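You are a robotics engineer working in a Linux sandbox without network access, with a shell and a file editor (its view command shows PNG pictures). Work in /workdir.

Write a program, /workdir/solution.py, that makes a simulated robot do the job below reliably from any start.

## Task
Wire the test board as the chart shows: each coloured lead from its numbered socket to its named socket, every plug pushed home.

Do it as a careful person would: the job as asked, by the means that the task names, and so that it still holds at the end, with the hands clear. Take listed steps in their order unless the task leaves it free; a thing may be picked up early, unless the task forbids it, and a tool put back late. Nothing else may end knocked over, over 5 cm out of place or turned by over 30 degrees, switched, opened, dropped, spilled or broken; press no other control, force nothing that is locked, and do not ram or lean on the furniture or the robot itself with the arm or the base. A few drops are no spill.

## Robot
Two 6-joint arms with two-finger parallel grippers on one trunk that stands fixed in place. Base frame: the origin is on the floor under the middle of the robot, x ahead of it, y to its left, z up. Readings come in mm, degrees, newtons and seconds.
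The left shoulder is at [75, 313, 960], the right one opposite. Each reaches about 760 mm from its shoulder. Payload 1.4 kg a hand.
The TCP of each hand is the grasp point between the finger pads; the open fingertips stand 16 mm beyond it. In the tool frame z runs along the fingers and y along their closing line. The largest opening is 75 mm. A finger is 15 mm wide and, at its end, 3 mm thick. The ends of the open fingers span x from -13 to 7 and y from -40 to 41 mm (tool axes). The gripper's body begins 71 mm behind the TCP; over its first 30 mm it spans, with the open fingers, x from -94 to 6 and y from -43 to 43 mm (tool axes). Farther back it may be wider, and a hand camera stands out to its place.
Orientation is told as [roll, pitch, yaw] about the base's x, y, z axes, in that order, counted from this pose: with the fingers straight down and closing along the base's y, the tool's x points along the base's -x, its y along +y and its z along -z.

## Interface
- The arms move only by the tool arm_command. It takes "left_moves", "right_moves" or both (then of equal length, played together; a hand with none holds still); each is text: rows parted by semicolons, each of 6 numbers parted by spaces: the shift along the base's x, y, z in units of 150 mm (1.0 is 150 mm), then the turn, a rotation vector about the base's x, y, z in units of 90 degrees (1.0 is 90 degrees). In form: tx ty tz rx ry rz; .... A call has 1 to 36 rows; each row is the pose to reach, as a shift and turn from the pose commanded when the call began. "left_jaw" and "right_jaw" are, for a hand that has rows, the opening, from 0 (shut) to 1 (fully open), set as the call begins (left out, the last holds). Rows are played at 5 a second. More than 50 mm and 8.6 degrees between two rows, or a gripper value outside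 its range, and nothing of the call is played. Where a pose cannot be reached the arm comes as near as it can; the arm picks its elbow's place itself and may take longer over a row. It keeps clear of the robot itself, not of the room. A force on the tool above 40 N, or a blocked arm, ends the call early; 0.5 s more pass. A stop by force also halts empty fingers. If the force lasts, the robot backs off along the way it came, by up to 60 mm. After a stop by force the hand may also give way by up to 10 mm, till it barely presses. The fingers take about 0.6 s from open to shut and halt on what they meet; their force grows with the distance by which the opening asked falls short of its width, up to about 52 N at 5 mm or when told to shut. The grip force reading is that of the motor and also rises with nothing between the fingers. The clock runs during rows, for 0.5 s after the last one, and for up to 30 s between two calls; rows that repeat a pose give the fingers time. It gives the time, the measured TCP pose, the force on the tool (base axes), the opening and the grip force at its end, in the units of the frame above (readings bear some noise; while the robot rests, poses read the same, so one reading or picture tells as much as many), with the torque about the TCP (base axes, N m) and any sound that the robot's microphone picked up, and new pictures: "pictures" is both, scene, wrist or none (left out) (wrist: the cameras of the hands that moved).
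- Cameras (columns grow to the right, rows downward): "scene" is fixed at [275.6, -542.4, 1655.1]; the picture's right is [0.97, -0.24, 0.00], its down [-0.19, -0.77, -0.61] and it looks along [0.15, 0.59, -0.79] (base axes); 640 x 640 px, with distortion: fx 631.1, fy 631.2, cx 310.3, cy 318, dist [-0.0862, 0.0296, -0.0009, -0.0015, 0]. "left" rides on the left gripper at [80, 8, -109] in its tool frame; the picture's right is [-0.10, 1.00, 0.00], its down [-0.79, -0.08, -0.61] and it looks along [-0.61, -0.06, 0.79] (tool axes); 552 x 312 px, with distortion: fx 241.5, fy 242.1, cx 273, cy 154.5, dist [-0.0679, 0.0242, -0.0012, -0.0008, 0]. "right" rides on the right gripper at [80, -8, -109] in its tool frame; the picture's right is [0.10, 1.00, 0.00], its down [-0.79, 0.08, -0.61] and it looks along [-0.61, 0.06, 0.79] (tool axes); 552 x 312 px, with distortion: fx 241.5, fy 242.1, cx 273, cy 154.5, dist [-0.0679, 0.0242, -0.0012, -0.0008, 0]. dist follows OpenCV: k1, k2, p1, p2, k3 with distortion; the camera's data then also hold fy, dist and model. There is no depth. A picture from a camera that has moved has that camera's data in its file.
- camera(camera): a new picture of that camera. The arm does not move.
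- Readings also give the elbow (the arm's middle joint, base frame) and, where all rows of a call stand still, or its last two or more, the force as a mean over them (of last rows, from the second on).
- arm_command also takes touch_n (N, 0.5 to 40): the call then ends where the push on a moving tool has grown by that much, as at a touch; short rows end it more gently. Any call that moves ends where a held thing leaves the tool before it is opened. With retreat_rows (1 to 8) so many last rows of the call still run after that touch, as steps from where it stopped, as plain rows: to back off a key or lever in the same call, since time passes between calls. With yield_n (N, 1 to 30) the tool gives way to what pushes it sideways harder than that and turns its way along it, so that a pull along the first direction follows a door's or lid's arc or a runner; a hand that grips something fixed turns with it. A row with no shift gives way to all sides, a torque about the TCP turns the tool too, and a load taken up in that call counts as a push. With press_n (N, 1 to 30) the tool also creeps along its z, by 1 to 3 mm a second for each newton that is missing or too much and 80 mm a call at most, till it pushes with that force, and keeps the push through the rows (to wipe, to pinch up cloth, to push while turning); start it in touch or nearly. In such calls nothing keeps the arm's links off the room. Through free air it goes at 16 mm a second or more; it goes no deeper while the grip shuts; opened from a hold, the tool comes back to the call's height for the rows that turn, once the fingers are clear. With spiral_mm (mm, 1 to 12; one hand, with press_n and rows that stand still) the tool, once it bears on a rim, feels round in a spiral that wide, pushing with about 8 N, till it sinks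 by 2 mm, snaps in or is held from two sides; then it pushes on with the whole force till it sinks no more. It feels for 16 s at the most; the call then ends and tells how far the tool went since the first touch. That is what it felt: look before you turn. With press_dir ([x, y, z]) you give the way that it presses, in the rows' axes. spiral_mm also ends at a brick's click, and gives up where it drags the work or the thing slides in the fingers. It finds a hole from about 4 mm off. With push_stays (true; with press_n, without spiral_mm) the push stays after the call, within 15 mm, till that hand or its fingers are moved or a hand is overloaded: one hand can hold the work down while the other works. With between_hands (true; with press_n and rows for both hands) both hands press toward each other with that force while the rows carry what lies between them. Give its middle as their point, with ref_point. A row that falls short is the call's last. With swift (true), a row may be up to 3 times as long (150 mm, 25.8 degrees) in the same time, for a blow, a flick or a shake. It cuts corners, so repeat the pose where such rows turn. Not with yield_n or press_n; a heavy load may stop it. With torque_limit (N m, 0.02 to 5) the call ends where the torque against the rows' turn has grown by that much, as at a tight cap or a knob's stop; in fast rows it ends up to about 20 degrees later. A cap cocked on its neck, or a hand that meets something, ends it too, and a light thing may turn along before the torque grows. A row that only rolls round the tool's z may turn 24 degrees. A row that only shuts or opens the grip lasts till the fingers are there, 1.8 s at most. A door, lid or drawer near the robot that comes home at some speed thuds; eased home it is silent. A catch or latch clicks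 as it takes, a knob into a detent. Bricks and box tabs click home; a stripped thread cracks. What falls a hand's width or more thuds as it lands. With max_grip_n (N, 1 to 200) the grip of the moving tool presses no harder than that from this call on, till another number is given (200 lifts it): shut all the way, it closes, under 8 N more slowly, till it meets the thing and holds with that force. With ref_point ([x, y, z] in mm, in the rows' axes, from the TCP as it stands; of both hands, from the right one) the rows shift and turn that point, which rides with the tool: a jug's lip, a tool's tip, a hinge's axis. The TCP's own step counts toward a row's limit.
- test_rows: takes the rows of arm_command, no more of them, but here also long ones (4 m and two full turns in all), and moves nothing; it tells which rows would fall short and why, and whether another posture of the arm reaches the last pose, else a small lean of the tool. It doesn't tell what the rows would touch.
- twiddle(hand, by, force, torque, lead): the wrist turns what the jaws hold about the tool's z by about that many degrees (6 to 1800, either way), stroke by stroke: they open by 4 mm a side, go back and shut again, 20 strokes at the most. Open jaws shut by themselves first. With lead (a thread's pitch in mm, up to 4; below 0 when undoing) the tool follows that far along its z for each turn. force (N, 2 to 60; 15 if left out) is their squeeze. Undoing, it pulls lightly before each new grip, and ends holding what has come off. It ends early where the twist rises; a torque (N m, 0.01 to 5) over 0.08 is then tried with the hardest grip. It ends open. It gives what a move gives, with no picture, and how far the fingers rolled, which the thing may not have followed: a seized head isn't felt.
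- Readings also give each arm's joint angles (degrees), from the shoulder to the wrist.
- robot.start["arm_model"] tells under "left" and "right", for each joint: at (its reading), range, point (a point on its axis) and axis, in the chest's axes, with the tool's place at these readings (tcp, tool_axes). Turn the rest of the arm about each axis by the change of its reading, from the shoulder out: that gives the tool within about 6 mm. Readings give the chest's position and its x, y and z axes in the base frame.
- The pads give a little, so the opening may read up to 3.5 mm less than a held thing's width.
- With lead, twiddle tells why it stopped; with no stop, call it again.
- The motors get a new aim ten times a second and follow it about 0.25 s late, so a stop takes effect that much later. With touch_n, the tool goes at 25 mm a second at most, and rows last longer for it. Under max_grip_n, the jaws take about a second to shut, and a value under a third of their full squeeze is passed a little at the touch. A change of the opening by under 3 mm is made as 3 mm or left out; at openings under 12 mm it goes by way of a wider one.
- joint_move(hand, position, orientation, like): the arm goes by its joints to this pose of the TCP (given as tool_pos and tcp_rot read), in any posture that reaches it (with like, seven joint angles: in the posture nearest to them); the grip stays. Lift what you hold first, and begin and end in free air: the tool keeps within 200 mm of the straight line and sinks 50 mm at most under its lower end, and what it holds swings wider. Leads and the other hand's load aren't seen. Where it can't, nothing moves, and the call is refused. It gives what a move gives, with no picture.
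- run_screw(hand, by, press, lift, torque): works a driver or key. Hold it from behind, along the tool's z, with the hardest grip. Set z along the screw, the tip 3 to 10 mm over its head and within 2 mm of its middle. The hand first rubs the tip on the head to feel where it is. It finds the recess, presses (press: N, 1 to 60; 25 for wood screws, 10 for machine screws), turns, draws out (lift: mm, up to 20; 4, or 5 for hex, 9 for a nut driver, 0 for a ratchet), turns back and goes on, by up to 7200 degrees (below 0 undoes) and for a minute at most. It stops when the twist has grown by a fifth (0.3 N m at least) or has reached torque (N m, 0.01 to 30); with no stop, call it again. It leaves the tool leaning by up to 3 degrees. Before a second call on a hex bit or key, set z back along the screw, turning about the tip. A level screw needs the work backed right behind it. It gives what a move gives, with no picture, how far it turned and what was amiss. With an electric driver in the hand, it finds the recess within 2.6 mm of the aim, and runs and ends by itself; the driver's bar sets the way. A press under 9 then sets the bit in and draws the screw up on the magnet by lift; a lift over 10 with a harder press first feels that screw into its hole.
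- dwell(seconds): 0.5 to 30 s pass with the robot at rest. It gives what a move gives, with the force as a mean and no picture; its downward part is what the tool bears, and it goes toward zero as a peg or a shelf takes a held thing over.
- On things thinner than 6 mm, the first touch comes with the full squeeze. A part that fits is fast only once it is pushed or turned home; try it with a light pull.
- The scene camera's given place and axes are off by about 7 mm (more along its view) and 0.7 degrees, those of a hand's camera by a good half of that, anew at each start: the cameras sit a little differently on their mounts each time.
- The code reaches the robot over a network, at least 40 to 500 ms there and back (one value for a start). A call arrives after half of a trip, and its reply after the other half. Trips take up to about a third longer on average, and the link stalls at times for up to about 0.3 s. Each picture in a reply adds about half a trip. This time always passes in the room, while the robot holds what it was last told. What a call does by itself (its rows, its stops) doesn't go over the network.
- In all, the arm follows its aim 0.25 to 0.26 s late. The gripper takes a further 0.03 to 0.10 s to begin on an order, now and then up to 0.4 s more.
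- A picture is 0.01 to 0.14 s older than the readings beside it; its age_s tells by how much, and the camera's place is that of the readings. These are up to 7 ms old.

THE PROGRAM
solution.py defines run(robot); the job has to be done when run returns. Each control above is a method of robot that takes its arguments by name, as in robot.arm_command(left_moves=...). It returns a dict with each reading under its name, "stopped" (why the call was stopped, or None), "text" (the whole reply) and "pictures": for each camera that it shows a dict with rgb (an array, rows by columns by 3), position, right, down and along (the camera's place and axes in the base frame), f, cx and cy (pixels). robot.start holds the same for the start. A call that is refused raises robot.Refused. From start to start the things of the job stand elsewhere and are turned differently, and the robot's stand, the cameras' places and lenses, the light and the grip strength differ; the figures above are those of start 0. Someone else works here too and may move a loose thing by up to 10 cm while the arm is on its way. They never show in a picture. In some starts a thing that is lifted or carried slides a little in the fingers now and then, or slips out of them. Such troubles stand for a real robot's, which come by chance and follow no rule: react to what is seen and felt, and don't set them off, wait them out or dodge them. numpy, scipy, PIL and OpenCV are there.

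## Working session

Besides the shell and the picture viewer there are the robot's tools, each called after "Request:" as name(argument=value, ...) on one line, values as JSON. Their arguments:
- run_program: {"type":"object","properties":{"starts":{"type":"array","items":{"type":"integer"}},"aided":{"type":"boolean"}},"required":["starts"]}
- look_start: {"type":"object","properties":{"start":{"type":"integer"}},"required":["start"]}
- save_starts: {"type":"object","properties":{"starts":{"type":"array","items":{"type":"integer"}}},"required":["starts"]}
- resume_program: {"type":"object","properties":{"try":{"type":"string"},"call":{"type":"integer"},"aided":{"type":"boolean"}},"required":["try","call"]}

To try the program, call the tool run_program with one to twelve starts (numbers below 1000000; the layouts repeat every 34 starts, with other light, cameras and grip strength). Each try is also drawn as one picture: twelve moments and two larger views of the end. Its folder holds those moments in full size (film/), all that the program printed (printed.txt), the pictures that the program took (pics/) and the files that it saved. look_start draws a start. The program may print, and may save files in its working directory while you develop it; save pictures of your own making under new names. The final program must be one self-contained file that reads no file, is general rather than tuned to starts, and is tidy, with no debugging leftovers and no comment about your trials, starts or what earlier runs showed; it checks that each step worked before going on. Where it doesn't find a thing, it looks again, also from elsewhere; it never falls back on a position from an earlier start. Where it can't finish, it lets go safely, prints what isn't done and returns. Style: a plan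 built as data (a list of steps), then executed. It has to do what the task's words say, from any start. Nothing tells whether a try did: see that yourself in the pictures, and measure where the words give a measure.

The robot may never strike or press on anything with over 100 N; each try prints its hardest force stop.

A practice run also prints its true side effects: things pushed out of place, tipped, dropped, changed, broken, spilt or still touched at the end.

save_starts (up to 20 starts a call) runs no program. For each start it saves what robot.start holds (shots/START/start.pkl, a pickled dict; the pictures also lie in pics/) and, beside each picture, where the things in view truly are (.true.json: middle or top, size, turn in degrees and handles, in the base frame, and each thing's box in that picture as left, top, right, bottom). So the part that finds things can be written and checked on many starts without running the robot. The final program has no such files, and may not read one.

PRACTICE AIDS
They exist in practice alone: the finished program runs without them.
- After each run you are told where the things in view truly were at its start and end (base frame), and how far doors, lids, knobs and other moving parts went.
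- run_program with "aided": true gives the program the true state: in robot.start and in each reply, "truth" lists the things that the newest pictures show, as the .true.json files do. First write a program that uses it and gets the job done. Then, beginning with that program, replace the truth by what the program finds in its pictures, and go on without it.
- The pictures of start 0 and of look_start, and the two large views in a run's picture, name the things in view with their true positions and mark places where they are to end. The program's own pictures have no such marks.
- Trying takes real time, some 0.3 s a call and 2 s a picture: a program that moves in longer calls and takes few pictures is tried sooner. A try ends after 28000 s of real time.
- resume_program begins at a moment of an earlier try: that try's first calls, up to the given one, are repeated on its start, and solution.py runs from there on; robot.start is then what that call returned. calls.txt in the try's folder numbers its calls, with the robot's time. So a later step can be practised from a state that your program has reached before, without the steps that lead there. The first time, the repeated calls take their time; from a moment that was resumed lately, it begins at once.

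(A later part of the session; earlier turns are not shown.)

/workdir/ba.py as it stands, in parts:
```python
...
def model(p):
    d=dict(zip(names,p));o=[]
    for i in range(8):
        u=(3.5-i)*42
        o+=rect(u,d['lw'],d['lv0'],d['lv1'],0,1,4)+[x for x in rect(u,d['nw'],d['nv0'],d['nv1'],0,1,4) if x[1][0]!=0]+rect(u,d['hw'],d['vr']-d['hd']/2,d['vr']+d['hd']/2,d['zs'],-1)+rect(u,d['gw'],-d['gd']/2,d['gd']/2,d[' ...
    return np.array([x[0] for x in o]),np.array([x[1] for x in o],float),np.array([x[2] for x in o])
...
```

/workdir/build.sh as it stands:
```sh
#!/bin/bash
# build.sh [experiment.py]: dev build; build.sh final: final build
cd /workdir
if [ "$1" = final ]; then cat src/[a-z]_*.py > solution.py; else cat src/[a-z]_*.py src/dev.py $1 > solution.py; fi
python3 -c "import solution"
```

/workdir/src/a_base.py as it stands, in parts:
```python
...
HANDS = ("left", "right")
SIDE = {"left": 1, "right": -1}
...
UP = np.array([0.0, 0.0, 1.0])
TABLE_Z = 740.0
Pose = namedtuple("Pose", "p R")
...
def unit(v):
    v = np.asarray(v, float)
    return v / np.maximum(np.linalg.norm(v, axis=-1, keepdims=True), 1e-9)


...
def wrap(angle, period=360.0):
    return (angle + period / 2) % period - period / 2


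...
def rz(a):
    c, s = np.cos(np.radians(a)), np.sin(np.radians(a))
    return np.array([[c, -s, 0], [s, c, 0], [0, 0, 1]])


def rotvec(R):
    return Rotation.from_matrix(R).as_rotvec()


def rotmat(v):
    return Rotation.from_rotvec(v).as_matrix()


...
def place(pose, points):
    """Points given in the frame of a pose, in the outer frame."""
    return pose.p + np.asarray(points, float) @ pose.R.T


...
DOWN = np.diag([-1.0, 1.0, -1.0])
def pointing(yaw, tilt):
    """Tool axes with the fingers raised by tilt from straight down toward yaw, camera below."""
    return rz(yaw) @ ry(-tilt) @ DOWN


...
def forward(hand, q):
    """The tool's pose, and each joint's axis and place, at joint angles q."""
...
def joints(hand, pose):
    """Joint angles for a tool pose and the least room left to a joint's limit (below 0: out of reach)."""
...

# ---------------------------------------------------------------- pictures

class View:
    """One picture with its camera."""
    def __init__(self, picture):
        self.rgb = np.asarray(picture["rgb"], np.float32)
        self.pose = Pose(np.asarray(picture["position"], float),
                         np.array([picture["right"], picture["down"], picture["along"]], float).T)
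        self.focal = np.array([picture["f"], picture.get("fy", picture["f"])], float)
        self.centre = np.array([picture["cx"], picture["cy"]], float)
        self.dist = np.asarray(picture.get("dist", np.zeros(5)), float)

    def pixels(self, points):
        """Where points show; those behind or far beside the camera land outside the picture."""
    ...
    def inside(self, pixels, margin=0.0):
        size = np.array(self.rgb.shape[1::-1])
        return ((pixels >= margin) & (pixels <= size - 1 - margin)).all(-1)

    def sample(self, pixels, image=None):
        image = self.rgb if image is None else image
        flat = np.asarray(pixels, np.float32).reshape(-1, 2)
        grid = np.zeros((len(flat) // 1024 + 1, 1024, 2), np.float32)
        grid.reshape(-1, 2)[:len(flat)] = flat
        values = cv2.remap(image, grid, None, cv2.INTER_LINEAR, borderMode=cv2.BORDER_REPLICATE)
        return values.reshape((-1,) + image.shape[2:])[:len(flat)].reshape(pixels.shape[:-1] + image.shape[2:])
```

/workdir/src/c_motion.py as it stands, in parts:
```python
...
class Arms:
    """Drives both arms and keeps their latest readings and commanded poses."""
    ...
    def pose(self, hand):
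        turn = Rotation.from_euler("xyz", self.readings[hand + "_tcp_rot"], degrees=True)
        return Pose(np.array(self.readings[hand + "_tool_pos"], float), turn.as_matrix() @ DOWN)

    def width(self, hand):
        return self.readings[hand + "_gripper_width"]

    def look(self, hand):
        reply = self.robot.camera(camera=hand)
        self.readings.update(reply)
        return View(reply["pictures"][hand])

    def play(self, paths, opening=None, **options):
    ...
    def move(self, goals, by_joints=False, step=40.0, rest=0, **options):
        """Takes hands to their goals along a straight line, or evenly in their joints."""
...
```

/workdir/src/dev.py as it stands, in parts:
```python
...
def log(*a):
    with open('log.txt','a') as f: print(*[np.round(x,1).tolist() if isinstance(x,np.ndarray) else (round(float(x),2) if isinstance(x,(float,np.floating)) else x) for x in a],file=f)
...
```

View /workdir/v/m1.png

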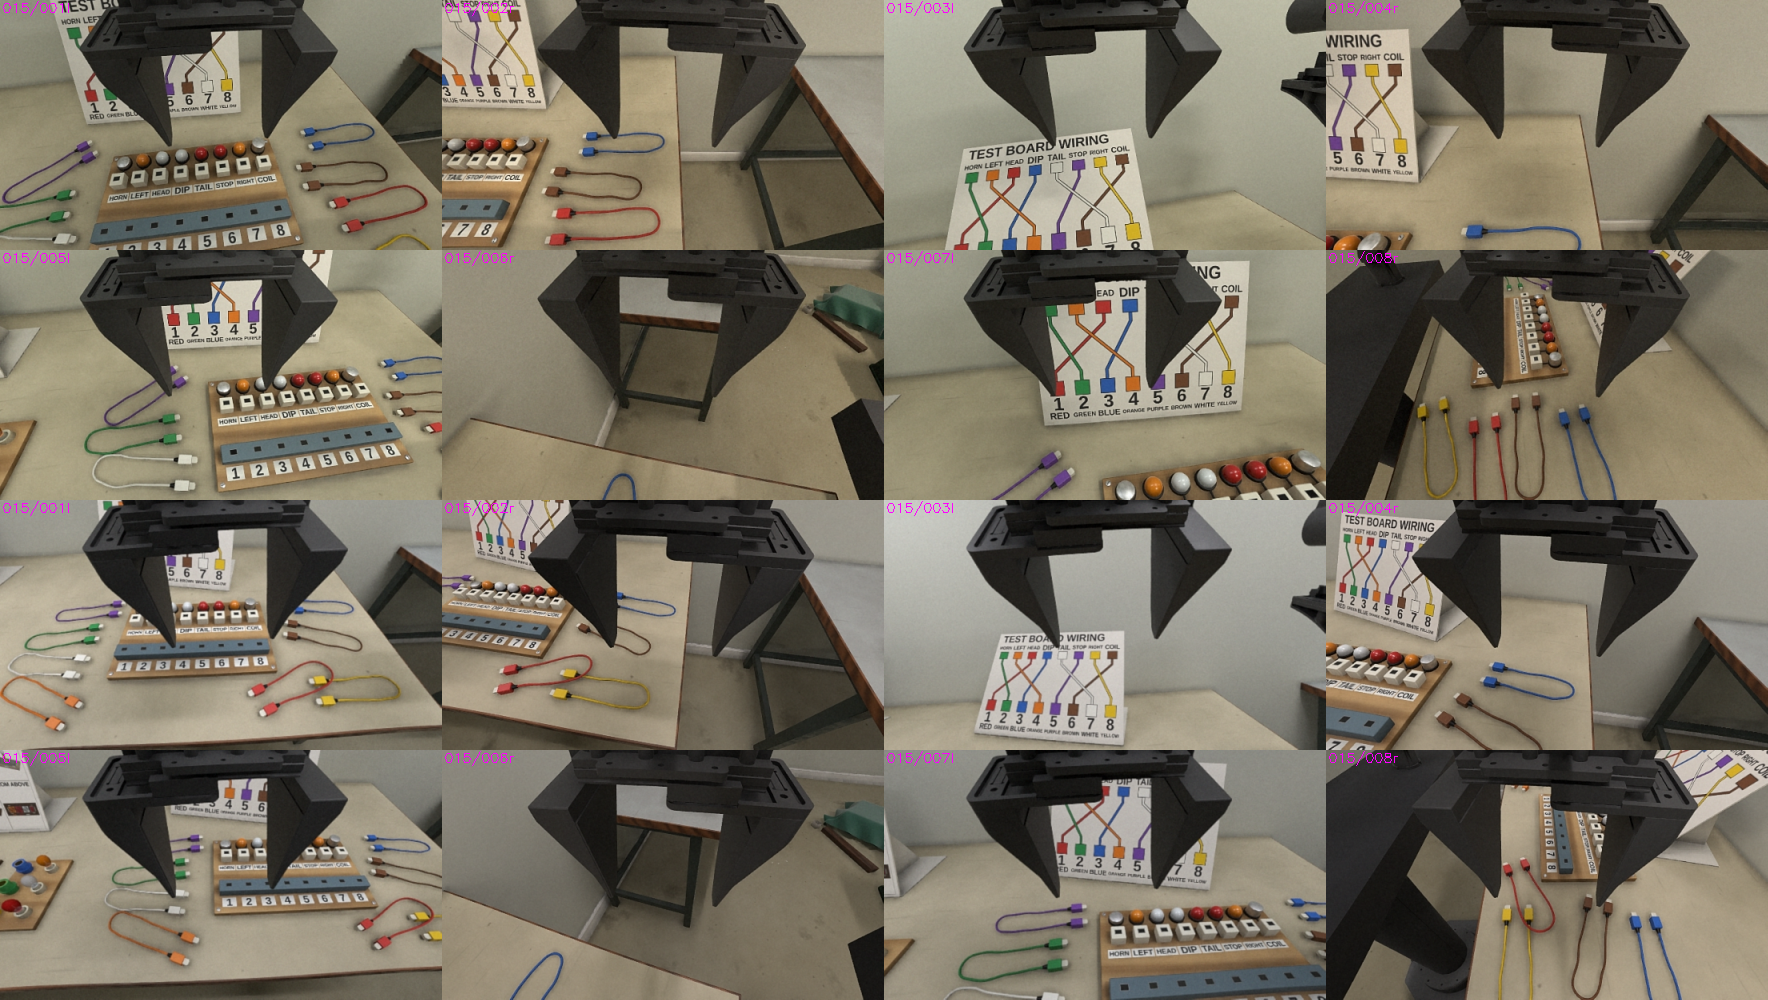

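```bash
cd /workdir; cat > src/b_fit.py <<'E'


# ---------------------------------------------------------------- fitting models to edges

Edges = namedtuple("Edges", "points along weight bright")


def box_hides(eye, points, low, high):
    """Whether a box lies between the eye and the points (all in the box's frame)."""
    way = eye - points
    way = np.where(np.abs(way) < 1e-6, 1e-6, way)
    a, b = (np.asarray(low) - points) / way, (np.asarray(high) - points) / way
    enter, leave = np.minimum(a, b).max(-1), np.maximum(a, b).min(-1)
    return (leave > np.maximum(enter, 0)) & (enter < 1)


def hand_mask(view, tool, width):
    """The pixels that the camera's own gripper covers."""
    tip = [(8, 0, 17), (8, 4, 17), (-9, 0, 17), (-9, 4, 17), (8, 0, -4), (8, 12, -4), (-22, 0, -4), (-22, 12, -4)]
    root = tip[4:] + [(8, 0, -62), (8, 38, -62), (-40, 44, -45), (-92, 0, -52), (-92, 30, -60)]
    parts = [(np.array(part) + [0, width / 2, 0]) * [1, s, 1] for part in (tip, root) for s in (1, -1)]
    parts.append(np.array(list(itertools.product((10, -94), (-48, 48), (-58, -100)))))
    mask = np.zeros(view.rgb.shape[:2], np.uint8)
    for part in parts:
        cv2.fillConvexPoly(mask, cv2.convexHull(view.pixels(place(tool, part)).round().astype(np.int32)), 1)
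    return mask


def trace_edges(view, points, along, reach, bright=None):
    """Seeks the picture's edge across each model edge.

    Gives the offset in pixels, its strength, the strength right on the model's edge, and how
    the offset follows a move of the point. With bright (a step toward the brighter side), only
    edges of that sense count.
    """
    at = view.pixels(points)
    tangent = unit(view.pixels(points + 0.3 * along) - at)
    normal = tangent[..., ::-1] * [1, -1]
    slope = np.stack([((view.pixels(points + 0.3 * axis) - at) * normal).sum(-1) / 0.3 for axis in np.eye(3)], -1)
    pace = max(0.5, reach / 8)
    count = int(np.ceil(reach / pace)) + 1
    offsets = np.arange(-count, count + 1) * pace
    line = at[..., None, :] + normal[..., None, :] * offsets[:, None]
    colour = sum(view.sample(line + k * tangent[..., None, :]) for k in (-1.2, 0.0, 1.2)) / 3
    change = colour[..., 2:, :] - colour[..., :-2, :]
    strength = np.sqrt((change ** 2).sum(-1))
    if bright is not None:
        sense = np.sign((slope * bright).sum(-1))[..., None]
        strength = strength * (change.sum(-1) * sense >= 0)
    offsets = offsets[1:-1]
    best = (np.sqrt(strength) * (1 - 0.4 * (offsets / offsets[-1]) ** 2)).argmax(-1).clip(1, len(offsets) - 2)
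    before, peak, after = (np.take_along_axis(strength, best[..., None] + k, -1)[..., 0] for k in (-1, 0, 1))
    offset = offsets[best] + pace * np.clip(0.5 * (before - after) / np.minimum(before - 2 * peak + after, -1e-3), -1, 1)
    seen = view.inside(at, 2)
    return offset, peak * seen, strength[..., count - 1] * seen, slope


def fit_poses(views, p, R, model, prior, spread, reaches):
    """Refines many poses of a model at once.

    model(eye) gives the edges that show from eye, in the model's frame. The poses are drawn
    toward prior, whose spread is a 6 by 6 matrix (mm and radians). Gives places, axes and
    each pose's support in the pictures.
    """
    precision = np.linalg.inv(spread)
    for reach in reaches:
        away = np.c_[p - prior.p, rotvec(R @ np.swapaxes(prior.R, -1, -2))]
        normal, pull = np.tile(precision, (len(p), 1, 1)), -away @ precision
        support = -0.5 * np.einsum("hi,ij,hj->h", away, precision, away)
        for view in views:
            edges = model(np.einsum("hji,hj->hi", R, view.pose.p - p))
            turned = [None if v is None else v @ np.swapaxes(R, 1, 2) for v in (edges.points, edges.along, edges.bright)]
            points = turned[0] + p[:, None]
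            offset, strength, on_edge, slope = trace_edges(view, points, turned[1], reach, turned[2])
            weight = edges.weight * (view.sample(view.pixels(points), view.covered) == 0)
            support += (weight * (np.log1p(on_edge / 6) - 0.6)).sum(1)
            scale = max(0.4, reach / 3)
            weight = weight * strength ** 2 / (strength ** 2 + 64) / (scale ** 2 + offset ** 2)
            jacobian = np.concatenate([slope, np.cross(turned[0], slope)], -1)
            normal += np.einsum("hn,hni,hnj->hij", weight, jacobian, jacobian)
            pull += np.einsum("hn,hni->hi", weight * offset, jacobian)
        step = np.linalg.solve(normal, pull[..., None])[..., 0]
        p, R = p + step[:, :3], rotmat(step[:, 3:]) @ R
    return p, R, support


def spread_of(mm, degrees, axes=np.eye(3)):
    """The spread of a pose, from standard deviations along and about the given axes."""
    frame = np.kron(np.eye(2), axes)
    return frame @ np.diag(np.r_[np.ones(3) * mm, np.radians(np.ones(3) * degrees)] ** 2) @ frame.T


# ---------------------------------------------------------------- the board
# Its frame: origin on the wood under the middle of the numbered row, x toward the named row, y along the rows.

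SOCKETS = 8
PITCH, NAMED_X, SOCKET_Z, BOARD_Z = 42.0, 95.0, 22.0, TABLE_Z + 14
BAR = np.array([[-14.0, -167.0, 0.0], [14.0, 167.0, SOCKET_Z]])
BLOCK = np.array([[-12.0, -13.0, 0.0], [12.0, 13.0, SOCKET_Z]])
WOOD = np.array([[-54.0, -179.0], [163.0, 179.0]])
NUMBER_LABEL = np.array([[-41.0, -15.0], [-19.0, 15.0]])
NAME_LABEL = np.array([[57.0, -20.0], [73.0, 20.0]])
HOLE = np.array([[-4.35, -6.0], [4.35, 6.0]])

Socket = namedtuple("Socket", "named index")


def mouth(socket):
    """The middle of a socket's opening, in the board's frame."""
    return np.array([NAMED_X * socket.named, ((SOCKETS - 1) / 2 - socket.index) * PITCH, SOCKET_Z])


def board_edges():
    rows = []

    def outline(corners, z, inside_bright, sides, count):
        (x0, y0), (x1, y1) = corners[0][:2], corners[1][:2]
        for t in (np.arange(count) + 0.7) / (count + 0.4):
            x, y = x0 + t * (x1 - x0), y0 + t * (y1 - y0)
            for side, point, inward in (("f", (x0, y), (1, 0)), ("b", (x1, y), (-1, 0)),
                                        ("r", (x, y0), (0, 1)), ("l", (x, y1), (0, -1))):
                if side in sides:
                    rows.append([*point, z, inward[1], inward[0], 0, *np.multiply(inward, inside_bright), 0])

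    for index in range(SOCKETS):
        near, far = mouth(Socket(False, index))[:2], mouth(Socket(True, index))[:2]
        outline(NUMBER_LABEL + near, 0, 1, "fbrl", 4)
        outline(NAME_LABEL + near, 0, 1, "fb", 4)
        outline(HOLE + far, SOCKET_Z, -1, "fbrl", 3)
        outline(BLOCK[:, :2] + far, SOCKET_Z, 1, "brl", 3)
    outline(BAR, 0, -1, "f", 24)
    outline(BAR, SOCKET_Z, -1, "b", 24)
    outline(BAR, SOCKET_Z, -1, "rl", 4)
    return np.split(np.array(rows, float), 3, axis=1)


BOARD_EDGES = board_edges()


def board_model(eye):
    points, along, bright = BOARD_EDGES
    boxes = [BAR] + [BLOCK + mouth(Socket(True, index)) * [1, 1, 0] for index in range(SOCKETS)]
    hidden = np.any([box_hides(eye[:, None], points, low + 0.6, high - 0.6) for low, high in boxes], 0)
    return Edges(points, along, 1.0 - hidden, bright)


def fit_board(view, guess, doubt=4.0):
    """The board as this picture shows it, from a guess good to about doubt; None if it doesn't show."""
    steps = (-1.5, 0, 1.5)
    starts = guess.p + doubt * np.array(list(itertools.product(steps, steps, (0,))))
    p, R, support = fit_poses([view], starts, np.tile(guess.R, (len(starts), 1, 1)), board_model, guess,
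                              spread_of(2 * doubt, 2.0), (6, 5, 4, 3, 2, 1.5, 1.5))
    best = support.argmax()
    view.support = support[best]
    return Pose(p[best], R[best]) if support[best] > 40 else None


def seek_board(view):
    """Finds the board anywhere on the table, by its blue bar and white labels on brown wood."""
    warmth = np.log((view.rgb[..., 0] + 8) / (view.rgb[..., 2] + 8))
    warmth = np.clip(warmth - np.median(warmth[view.covered == 0]), -0.5, 0.5) * (view.covered == 0)
    cell = 2.0
    x, y = np.mgrid[-60:90:cell, -185:185:cell]
    beside = np.abs(wrap(y - PITCH / 2, PITCH))
    on_wood = (x > WOOD[0, 0]) & (np.abs(y) < WOOD[1, 1])
    ledge = on_wood & (x < BAR[0, 0] - 2)
    label = (x > NUMBER_LABEL[0, 0]) & (x < NUMBER_LABEL[1, 0]) & (beside < NUMBER_LABEL[1, 1]) & (np.abs(y) < 170)
    names = (x > NAME_LABEL[0, 0]) & (x < NAME_LABEL[1, 0]) & (np.abs(y) < 168)
    bar = (np.abs(x) < BAR[1, 0]) & (np.abs(y) < BAR[1, 1])
    low = 1.0 * ledge - 2.0 * label + 1.0 * (on_wood & (x > 42) & (x < 80)) - 2.0 * names
    grid = np.stack(np.mgrid[-330:330:cell, -560:560:cell], -1)
    middle = np.array([460.0, 60.0])
    found = []
    for yaw in range(-15, 16, 3):
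        ground = middle + grid @ rz(yaw)[:2, :2].T
        score = 0
        for kernel, z in ((low, BOARD_Z), (-1.0 * bar, BOARD_Z + SOCKET_Z)):
            pixels = view.pixels(np.dstack([ground, np.full(ground.shape[:2], z)]))
            flat = (view.sample(pixels, warmth.astype(np.float32)) * view.inside(pixels)).astype(np.float32)
            score = score + cv2.matchTemplate(flat, kernel.astype(np.float32), cv2.TM_CCORR)
        i, j = np.unravel_index(score.argmax(), score.shape)
        origin = ground[i, j] - rz(yaw)[:2, :2] @ [x[0, 0], y[0, 0]]
        found.append((score[i, j], Pose(np.r_[origin, BOARD_Z], rz(yaw))))
    return fit_board(view, max(found, key=lambda item: item[0])[1], 5.0)


# ---------------------------------------------------------------- the plug
# Its frame: origin in the middle of the body's shoulder, z toward the tip, x along the body's wider side.

BODY = np.array([[-8.0, -7.0, -26.0], [8.0, 7.0, 0.0]])
TIP = np.array([[-5.5, -3.75, 0.0], [5.5, 3.75, 9.0]])
TIP_LENGTH, CHAMFER = 10.5, 1.3
BOOT_END, BOOT_RADII = -34.0, (4.4, 2.6)


def plug_edges():
    """Rows of point, direction and the normals of the two faces that meet there."""
    rows = []

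    def edge(a, b, first, second, count):
        a, b = np.array(a, float), np.array(b, float)
        for t in (np.arange(count) + 0.8) / (count + 0.6):
            rows.append(np.r_[a + t * (b - a), unit(b - a), unit(first), unit(second)])

    for sx, sy in itertools.product((1, -1), repeat=2):
        for (low, high), count in ((BODY, 6), (TIP, 3)):
            x, y = sx * high[0], sy * high[1]
            edge((x, y, low[2]), (x, y, high[2]), (sx, 0, 0), (0, sy, 0), count)
    for axis, sign in itertools.product((0, 1), (1, -1)):
        out, across = sign * np.eye(3)[axis], np.eye(3)[1 - axis]
        for half, z, first, second in ((BODY[1], BODY[0, 2], out, -UP), (BODY[1], 0, out, UP),
                                       (TIP[1], 0, out, out), (TIP[1], TIP[1, 2], out, out + UP),
                                       (TIP[1] - CHAMFER, TIP_LENGTH, out + UP, UP)):
            middle, span = out * half[axis] + UP * z, across * half[1 - axis]
            edge(middle - span, middle + span, first, second, 4 if half[0] > 6 else 3)
    return np.split(np.array(rows), 4, axis=1)


PLUG_EDGES = plug_edges()


def plug_model(eye):
    points, along, first, second = PLUG_EDGES
    way = unit(eye[:, None] - points)
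    facing = np.stack([(way * first).sum(-1), (way * second).sum(-1)])
    front, back = facing.max(0), facing.min(0)
    weight = np.clip(front / 0.1, 0, 1) * np.where(back < 0, 1.0, np.where((first == second).all(1), 1.0, 0.4))
    sideways = unit(np.cross(eye, UP))[:, None]
    t = np.array([0.25, 0.55, 0.85] * 2)[:, None]
    sign = np.repeat([1, -1], 3)[:, None]
    slant = sideways * sign * (BOOT_RADII[1] - BOOT_RADII[0]) + UP * (BOOT_END - BODY[0, 2])
    boot = sideways * sign * BOOT_RADII[0] + UP * BODY[0, 2] + t * slant
    points = np.concatenate([np.broadcast_to(points, (len(eye),) + points.shape), boot], 1)
    along = np.concatenate([np.broadcast_to(along, (len(eye),) + along.shape), unit(slant)], 1)
    weight = np.c_[weight, np.ones((len(eye), len(t)))]
    for low, high in (BODY, TIP):
        weight = weight * ~box_hides(eye[:, None], points, low + 0.3, high - 0.3)
    return Edges(points, along, weight, None)
E
python3 - <<'E'
s=open('/workdir/src/a_base.py').read()
s=s.replace("""np.zeros(5)), float)
""","""np.zeros(5)), float)
        self.covered = np.zeros(self.rgb.shape[:2], np.uint8)
""")
open('/workdir/src/a_base.py','w').write(s)
s=open('/workdir/src/c_motion.py').read()
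s=s.replace("""        return View(reply["pictures"][hand])
""","""        view = View(reply["pictures"][hand])
        view.covered = hand_mask(view, self.pose(hand), self.width(hand))
        return view
""")
open('/workdir/src/c_motion.py','w').write(s)
E
cat > T.py <<'E'
# offline helpers
import glob,pickle,time,sys,os
exec(''.join(open(f).read() for f in sorted(glob.glob('/workdir/src/[a-z]_*.py'))))
np.set_printoptions(precision=1,suppress=True,linewidth=170)
def rpy(R): return Rotation.from_matrix(R@DOWN).as_euler('xyz',degrees=True)
def load(f,h=None):
    d=pickle.load(open(f,'rb')); h=h or d.get('hand') or list(d['pictures'])[0]
    v=View(d['pictures'][h]); v.d=d; v.hand=h; v.name=f.split('/')[-2]+'/'+f.split('/')[-1][:-4]
    v.tool=Pose(np.array(d[h+'_tool_pos']),Rotation.from_euler('xyz',d[h+'_tcp_rot'],degrees=True).as_matrix()@DOWN); v.width=d[h+'_gripper_width']
    v.covered=hand_mask(v,v.tool,v.width); return v
def draw(v,items=(),k=1.5,box=None,mask=False,text='',gain=1):
    im=np.clip(v.rgb[...,::-1]*gain,0,255).astype(np.uint8)
    x0,y0,x1,y1=box or (0,0,552,312)
    im=cv2.copyMakeBorder(im,200,200,200,200,0)[y0+200:y1+200,x0+200:x1+200]
    im=cv2.resize(im,None,fx=k,fy=k,interpolation=cv2.INTER_CUBIC)
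    def P(u): return tuple(int(round(a)) for a in (np.array(u)-[x0,y0]+.5)*k-.5)
    if mask:
        for c in cv2.findContours(v.covered,cv2.RETR_LIST,cv2.CHAIN_APPROX_SIMPLE)[0]: cv2.polylines(im,[np.array([P(u[0]) for u in c])],True,(0,255,255))
    for it in items:
        if isinstance(it,tuple) and len(it)==2 and callable(it[0]):
            m,ps=it; e=m((ps.R.T@(v.pose.p-ps.p))[None]); pts=e.points[0] if e.points.ndim==3 else e.points
            for u in v.pixels(place(ps,pts[e.weight[0]>.2])): cv2.circle(im,P(u),1,(255,0,255) if m is board_model else (0,255,0),-1)
        else:
            for u in v.pixels(np.atleast_2d(it)): cv2.circle(im,P(u),3,(255,255,0),1)
    im=np.ascontiguousarray(im[::-1,::-1]); cv2.putText(im,v.name+' '+text,(2,12),0,.42,(255,0,255),1); return im
def sheet(ims,cols,out='/workdir/v/m1.png'):
    ims=list(ims); ims+=[ims[0]*0]*(-len(ims)%cols); cv2.imwrite(out,np.vstack([np.hstack(ims[i:i+cols]) for i in range(0,len(ims),cols)]))
E
python3 - <<'E'
exec(open('T.py').read())
B_=np.load('boards.npy'); ims=[]
for k in (4,9,14,23,33):
    for n in (1,5):
        v=load(f'runs/015_start{k}/v{n:03d}.pkl'); t=time.time(); b=seek_board(v)
        print(k,n,B_[k],b and (b.p,rpy(b.R@DOWN)),round(v.support),round(time.time()-t,1))
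        if n==1 or k==9: ims.append(draw(v,[(board_model,b)] if b else [],mask=True))
sheet(ims,2)
E
```

```text
4 1 [340. 176.   1.] (array([344.9, 150.5, 749.3]), array([-1.8, -1.3,  1.5])) 749 0.9
4 5 [340. 176.   1.] (array([351.1, 165.4, 747.1]), array([ 0.2, -2. ,  1.4])) 921 0.9
9 1 [366.  -2.  -1.] (array([382.5, -52.4, 758.3]), array([-0.1, -2.8, -2.7])) 779 0.9
9 5 [366.  -2.  -1.] (array([367.4, -33.2, 743.4]), array([ 2.1, -1.7, -2.7])) 661 0.9
14 1 [484. 170.   1.] (array([493.5, 149.3, 754.3]), array([ 0.2, -0.9, -2.9])) 679 0.9
14 5 [484. 170.   1.] (array([478.3, 155.6, 748.2]), array([ 1. , -0.3, -2.9])) 600 0.9
23 1 [424. -34.  -1.] (array([446.8, -41.3, 757.2]), array([-1.5,  0.5,  4.8])) 697 0.9
23 5 [424. -34.  -1.] (array([467.2, -36.2, 758.4]), array([-0.6,  0.2,  4.8])) 649 0.9
33 1 [426. -10.  -1.] (array([431.8, -13.3, 762.5]), array([-3.6, -0.8,  0.5])) 719 0.9
33 5 [426. -10.  -1.] (array([444.4,   3.7, 768. ]), array([-1.6, -2.4,  0.8])) 609 0.9
```

View /workdir/v/m1.png

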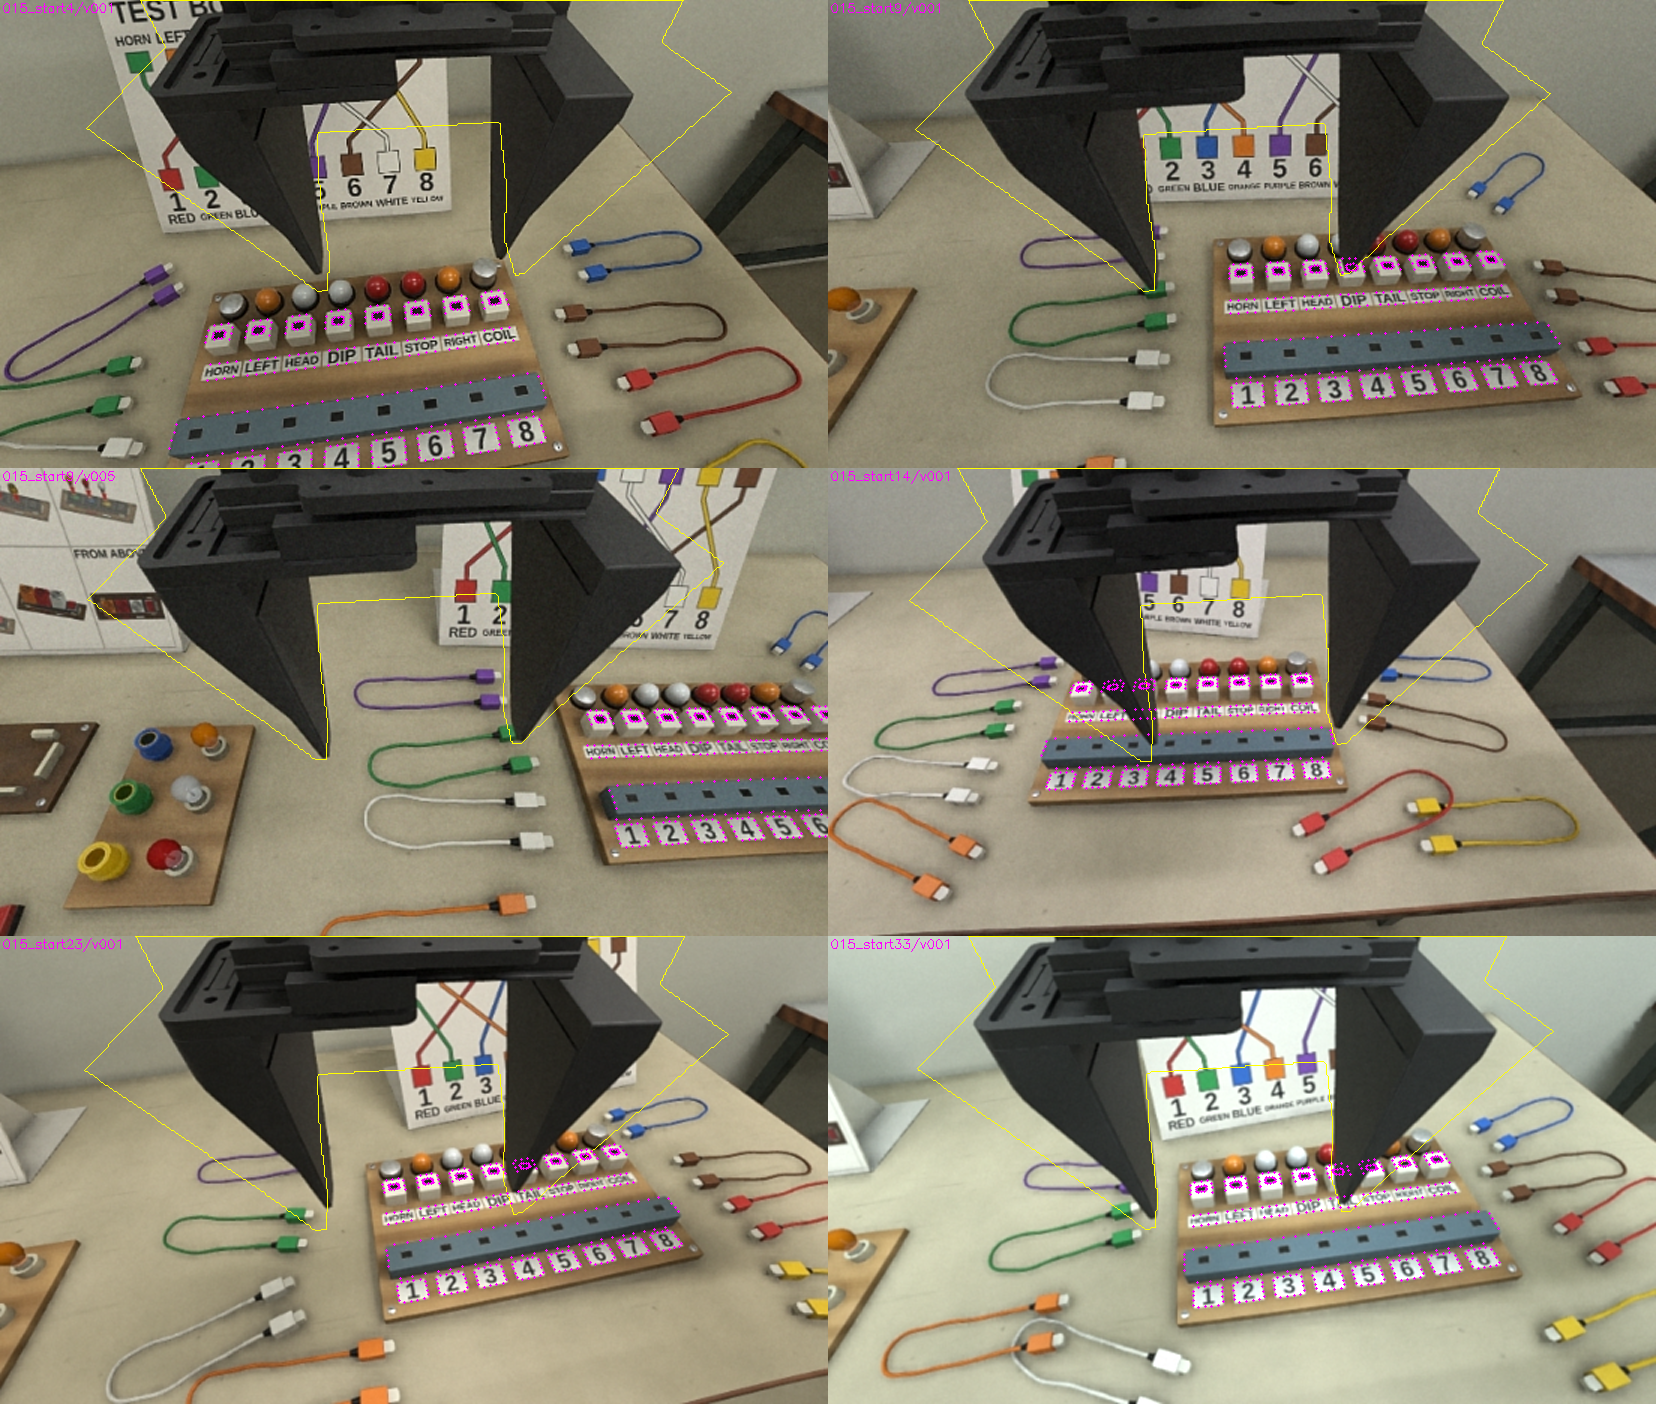

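```bash
cd /workdir; cat > exp.py <<'E'
def run(robot):
    a=Arms(robot)
    a.move({'left':Pose(np.array([300,100,1010.]),pointing(0,5))},by_joints=True,rest=2)
    b=seek_board(a.look('left')); rng=np.random.default_rng(1)
    for h in HANDS:
        home=Pose(np.array([280,430.*SIDE[h],970]),pointing(0,0))
        n=0
        while n<22:
            R=pointing(rng.uniform(-70,70),rng.uniform(-15,48))@rz(rng.uniform(-25,25))
            target=b.p+[rng.uniform(0,95),rng.uniform(-100,100),10]
            way=R@unit([-.3,0,.95])
            p=target-way*rng.uniform(170,330)-R@[80,0,-109]
            P=Pose(p,R); q,m=joints(h,P); pts=forward(h,q)[2]
            if m<8 or p[2]<870 or pts[3,2]<980 or pts[4,0]<210 or place(P,[95,0,-122])[0]<200 or place(P,[95,0,-122])[2]<860: continue
            a.move({h:P},by_joints=True,rest=2); a.look(h); n+=1
        a.move({h:home},by_joints=True)
E
./build.sh exp.py
```

```text
(no output)
```

Request:
run_program(starts=[23,33])

```text
start 23: the program ran to its end; ended at 123 s after 93 calls; force stops 0; side effects: none; picture: runs/016_start23/film.png
truly, at the start (base frame, mm): red lead middle [415.0, -416.0, 743.0]; red plug middle [388.0, -319.0, 747.0], turned 4.0 degrees; red plug middle [430.0, -316.0, 747.0], turned 4.0 degrees; green lead middle [523.0, 333.0, 743.0]; green plug middle [486.0, 240.0, 747.0], turned 170.0 degrees; green plug middle [527.0, 233.0, 747.0], turned 170.0 degrees; blue lead middle [619.0, -362.0, 743.0]; blue plug middle [583.0, -268.0, 747.0], turned 9.0 degrees; blue plug middle [624.0, -262.0, 747.0], turned 9.0 degrees; orange lead middle [333.0, 254.0, 743.0]; orange plug middle [308.0, 156.0, 747.0], turned 178.0 degrees; orange plug middle [350.0, 155.0,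 747.0], turned 178.0 degrees; purple lead middle [634.0, 311.0, 743.0]; purple plug middle [605.0, 214.0, 747.0], turned 175.0 degrees; purple plug middle [647.0, 210.0, 747.0], turned 175.0 degrees; brown lead middle [487.0, -405.0, 743.0]
truly, at the end (base frame, mm): red lead middle [415.0, -416.0, 743.0]; red plug middle [388.0, -319.0, 747.0], turned 4.0 degrees; red plug middle [430.0, -316.0, 747.0], turned 4.0 degrees; green lead middle [523.0, 333.0, 743.0]; green plug middle [486.0, 240.0, 747.0], turned 170.0 degrees; green plug middle [527.0, 233.0, 747.0], turned 170.0 degrees; blue lead middle [619.0, -362.0, 743.0]; blue plug middle [583.0, -268.0, 747.0], turned 9.0 degrees; blue plug middle [624.0, -262.0, 747.0], turned 9.0 degrees; orange lead middle [333.0, 254.0, 743.0]; purple lead middle [634.0, 311.0, 743.0]; purple plug middle [605.0, 214.0, 747.0], turned 175.0 degrees; purple plug middle [647.0, 210.0, 747.0], turned 175.0 degrees; brown lead middle [487.0, -405.0, 743.0]; brown plug middle [471.0, -305.0, 747.0], turned -3.0 degrees; brown plug middle [513.0, -307.0, 747.0], turned -3.0 degrees

start 33: the program ran to its end; ended at 145 s after 93 calls; force stops 0; side effects: none; picture: runs/016_start33/film.png
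truly, at the start (base frame, mm): red lead middle [439.0, -362.0, 743.0]; red plug middle [387.0, -275.0, 747.0], turned 19.0 degrees; red plug middle [427.0, -261.0, 747.0], turned 19.0 degrees; green lead middle [493.0, 358.0, 743.0]; green plug middle [486.0, 257.0, 747.0], turned -171.0 degrees; green plug middle [528.0, 263.0, 747.0], turned -172.0 degrees; blue lead middle [614.0, -352.0, 743.0]; blue plug middle [562.0, -267.0, 747.0], turned 19.0 degrees; blue plug middle [602.0, -253.0, 747.0], turned 20.0 degrees; orange lead middle [386.0, 428.0, 743.0]; orange plug middle [373.0, 328.0, 747.0], turned -176.0 degrees; orange plug middle [415.0, 331.0, 747.0], turned -176.0 degrees; purple lead middle [606.0, 350.0, 743.0]; purple plug middle [567.0, 257.0, 747.0], turned 169.0 degrees; purple plug middle [608.0, 249.0, 747.0], turned 169.0 degrees; brown lead middle [507.0, -328.0, 743.0]
truly, at the end (base frame, mm): red lead middle [439.0, -362.0, 743.0]; red plug middle [387.0, -275.0, 747.0], turned 19.0 degrees; green lead middle [493.0, 358.0, 743.0]; green plug middle [486.0, 257.0, 747.0], turned -171.0 degrees; green plug middle [528.0, 263.0, 747.0], turned -172.0 degrees; blue lead middle [614.0, -352.0, 743.0]; blue plug middle [562.0, -267.0, 747.0], turned 19.0 degrees; blue plug middle [602.0, -253.0, 747.0], turned 20.0 degrees; orange lead middle [386.0, 428.0, 743.0]; orange plug middle [373.0, 328.0, 747.0], turned -176.0 degrees; orange plug middle [415.0, 331.0, 747.0], turned -176.0 degrees; purple lead middle [606.0, 350.0, 743.0]; purple plug middle [567.0, 257.0, 747.0], turned 169.0 degrees; purple plug middle [608.0, 249.0, 747.0], turned 169.0 degrees; brown lead middle [507.0, -328.0, 743.0]; brown plug middle [477.0, -231.0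, 747.0], turned 5.0 degrees
```

```bash
cd /workdir; ls; ls src; wc -l src/*; cat build.sh; cat show.sh
```

```text
T.py
ba.py
ba_views.pkl
boards.npy
build.sh
exp.py
kin.py
lib0.py
mont.py
pics
runs
shots
show.sh
solution.py
src
start0
t.py
v
vm.py
a_base.py
b_fit.py
c_motion.py
dev.py
  190 src/a_base.py
  238 src/b_fit.py
   65 src/c_motion.py
   21 src/dev.py
  514 total
#!/bin/bash
# build.sh [experiment.py]: dev build; build.sh final: final build
cd /workdir
if [ "$1" = final ]; then cat src/[a-z]_*.py > solution.py; else cat src/[a-z]_*.py src/dev.py $1 > solution.py; fi
python3 -c "import solution"
#!/bin/bash
d=$(ls -d /workdir/runs/* | tail -n 1); echo $d; grep -E "${1:-.}" $d/log.txt | cut -c1-${2:-200}
```

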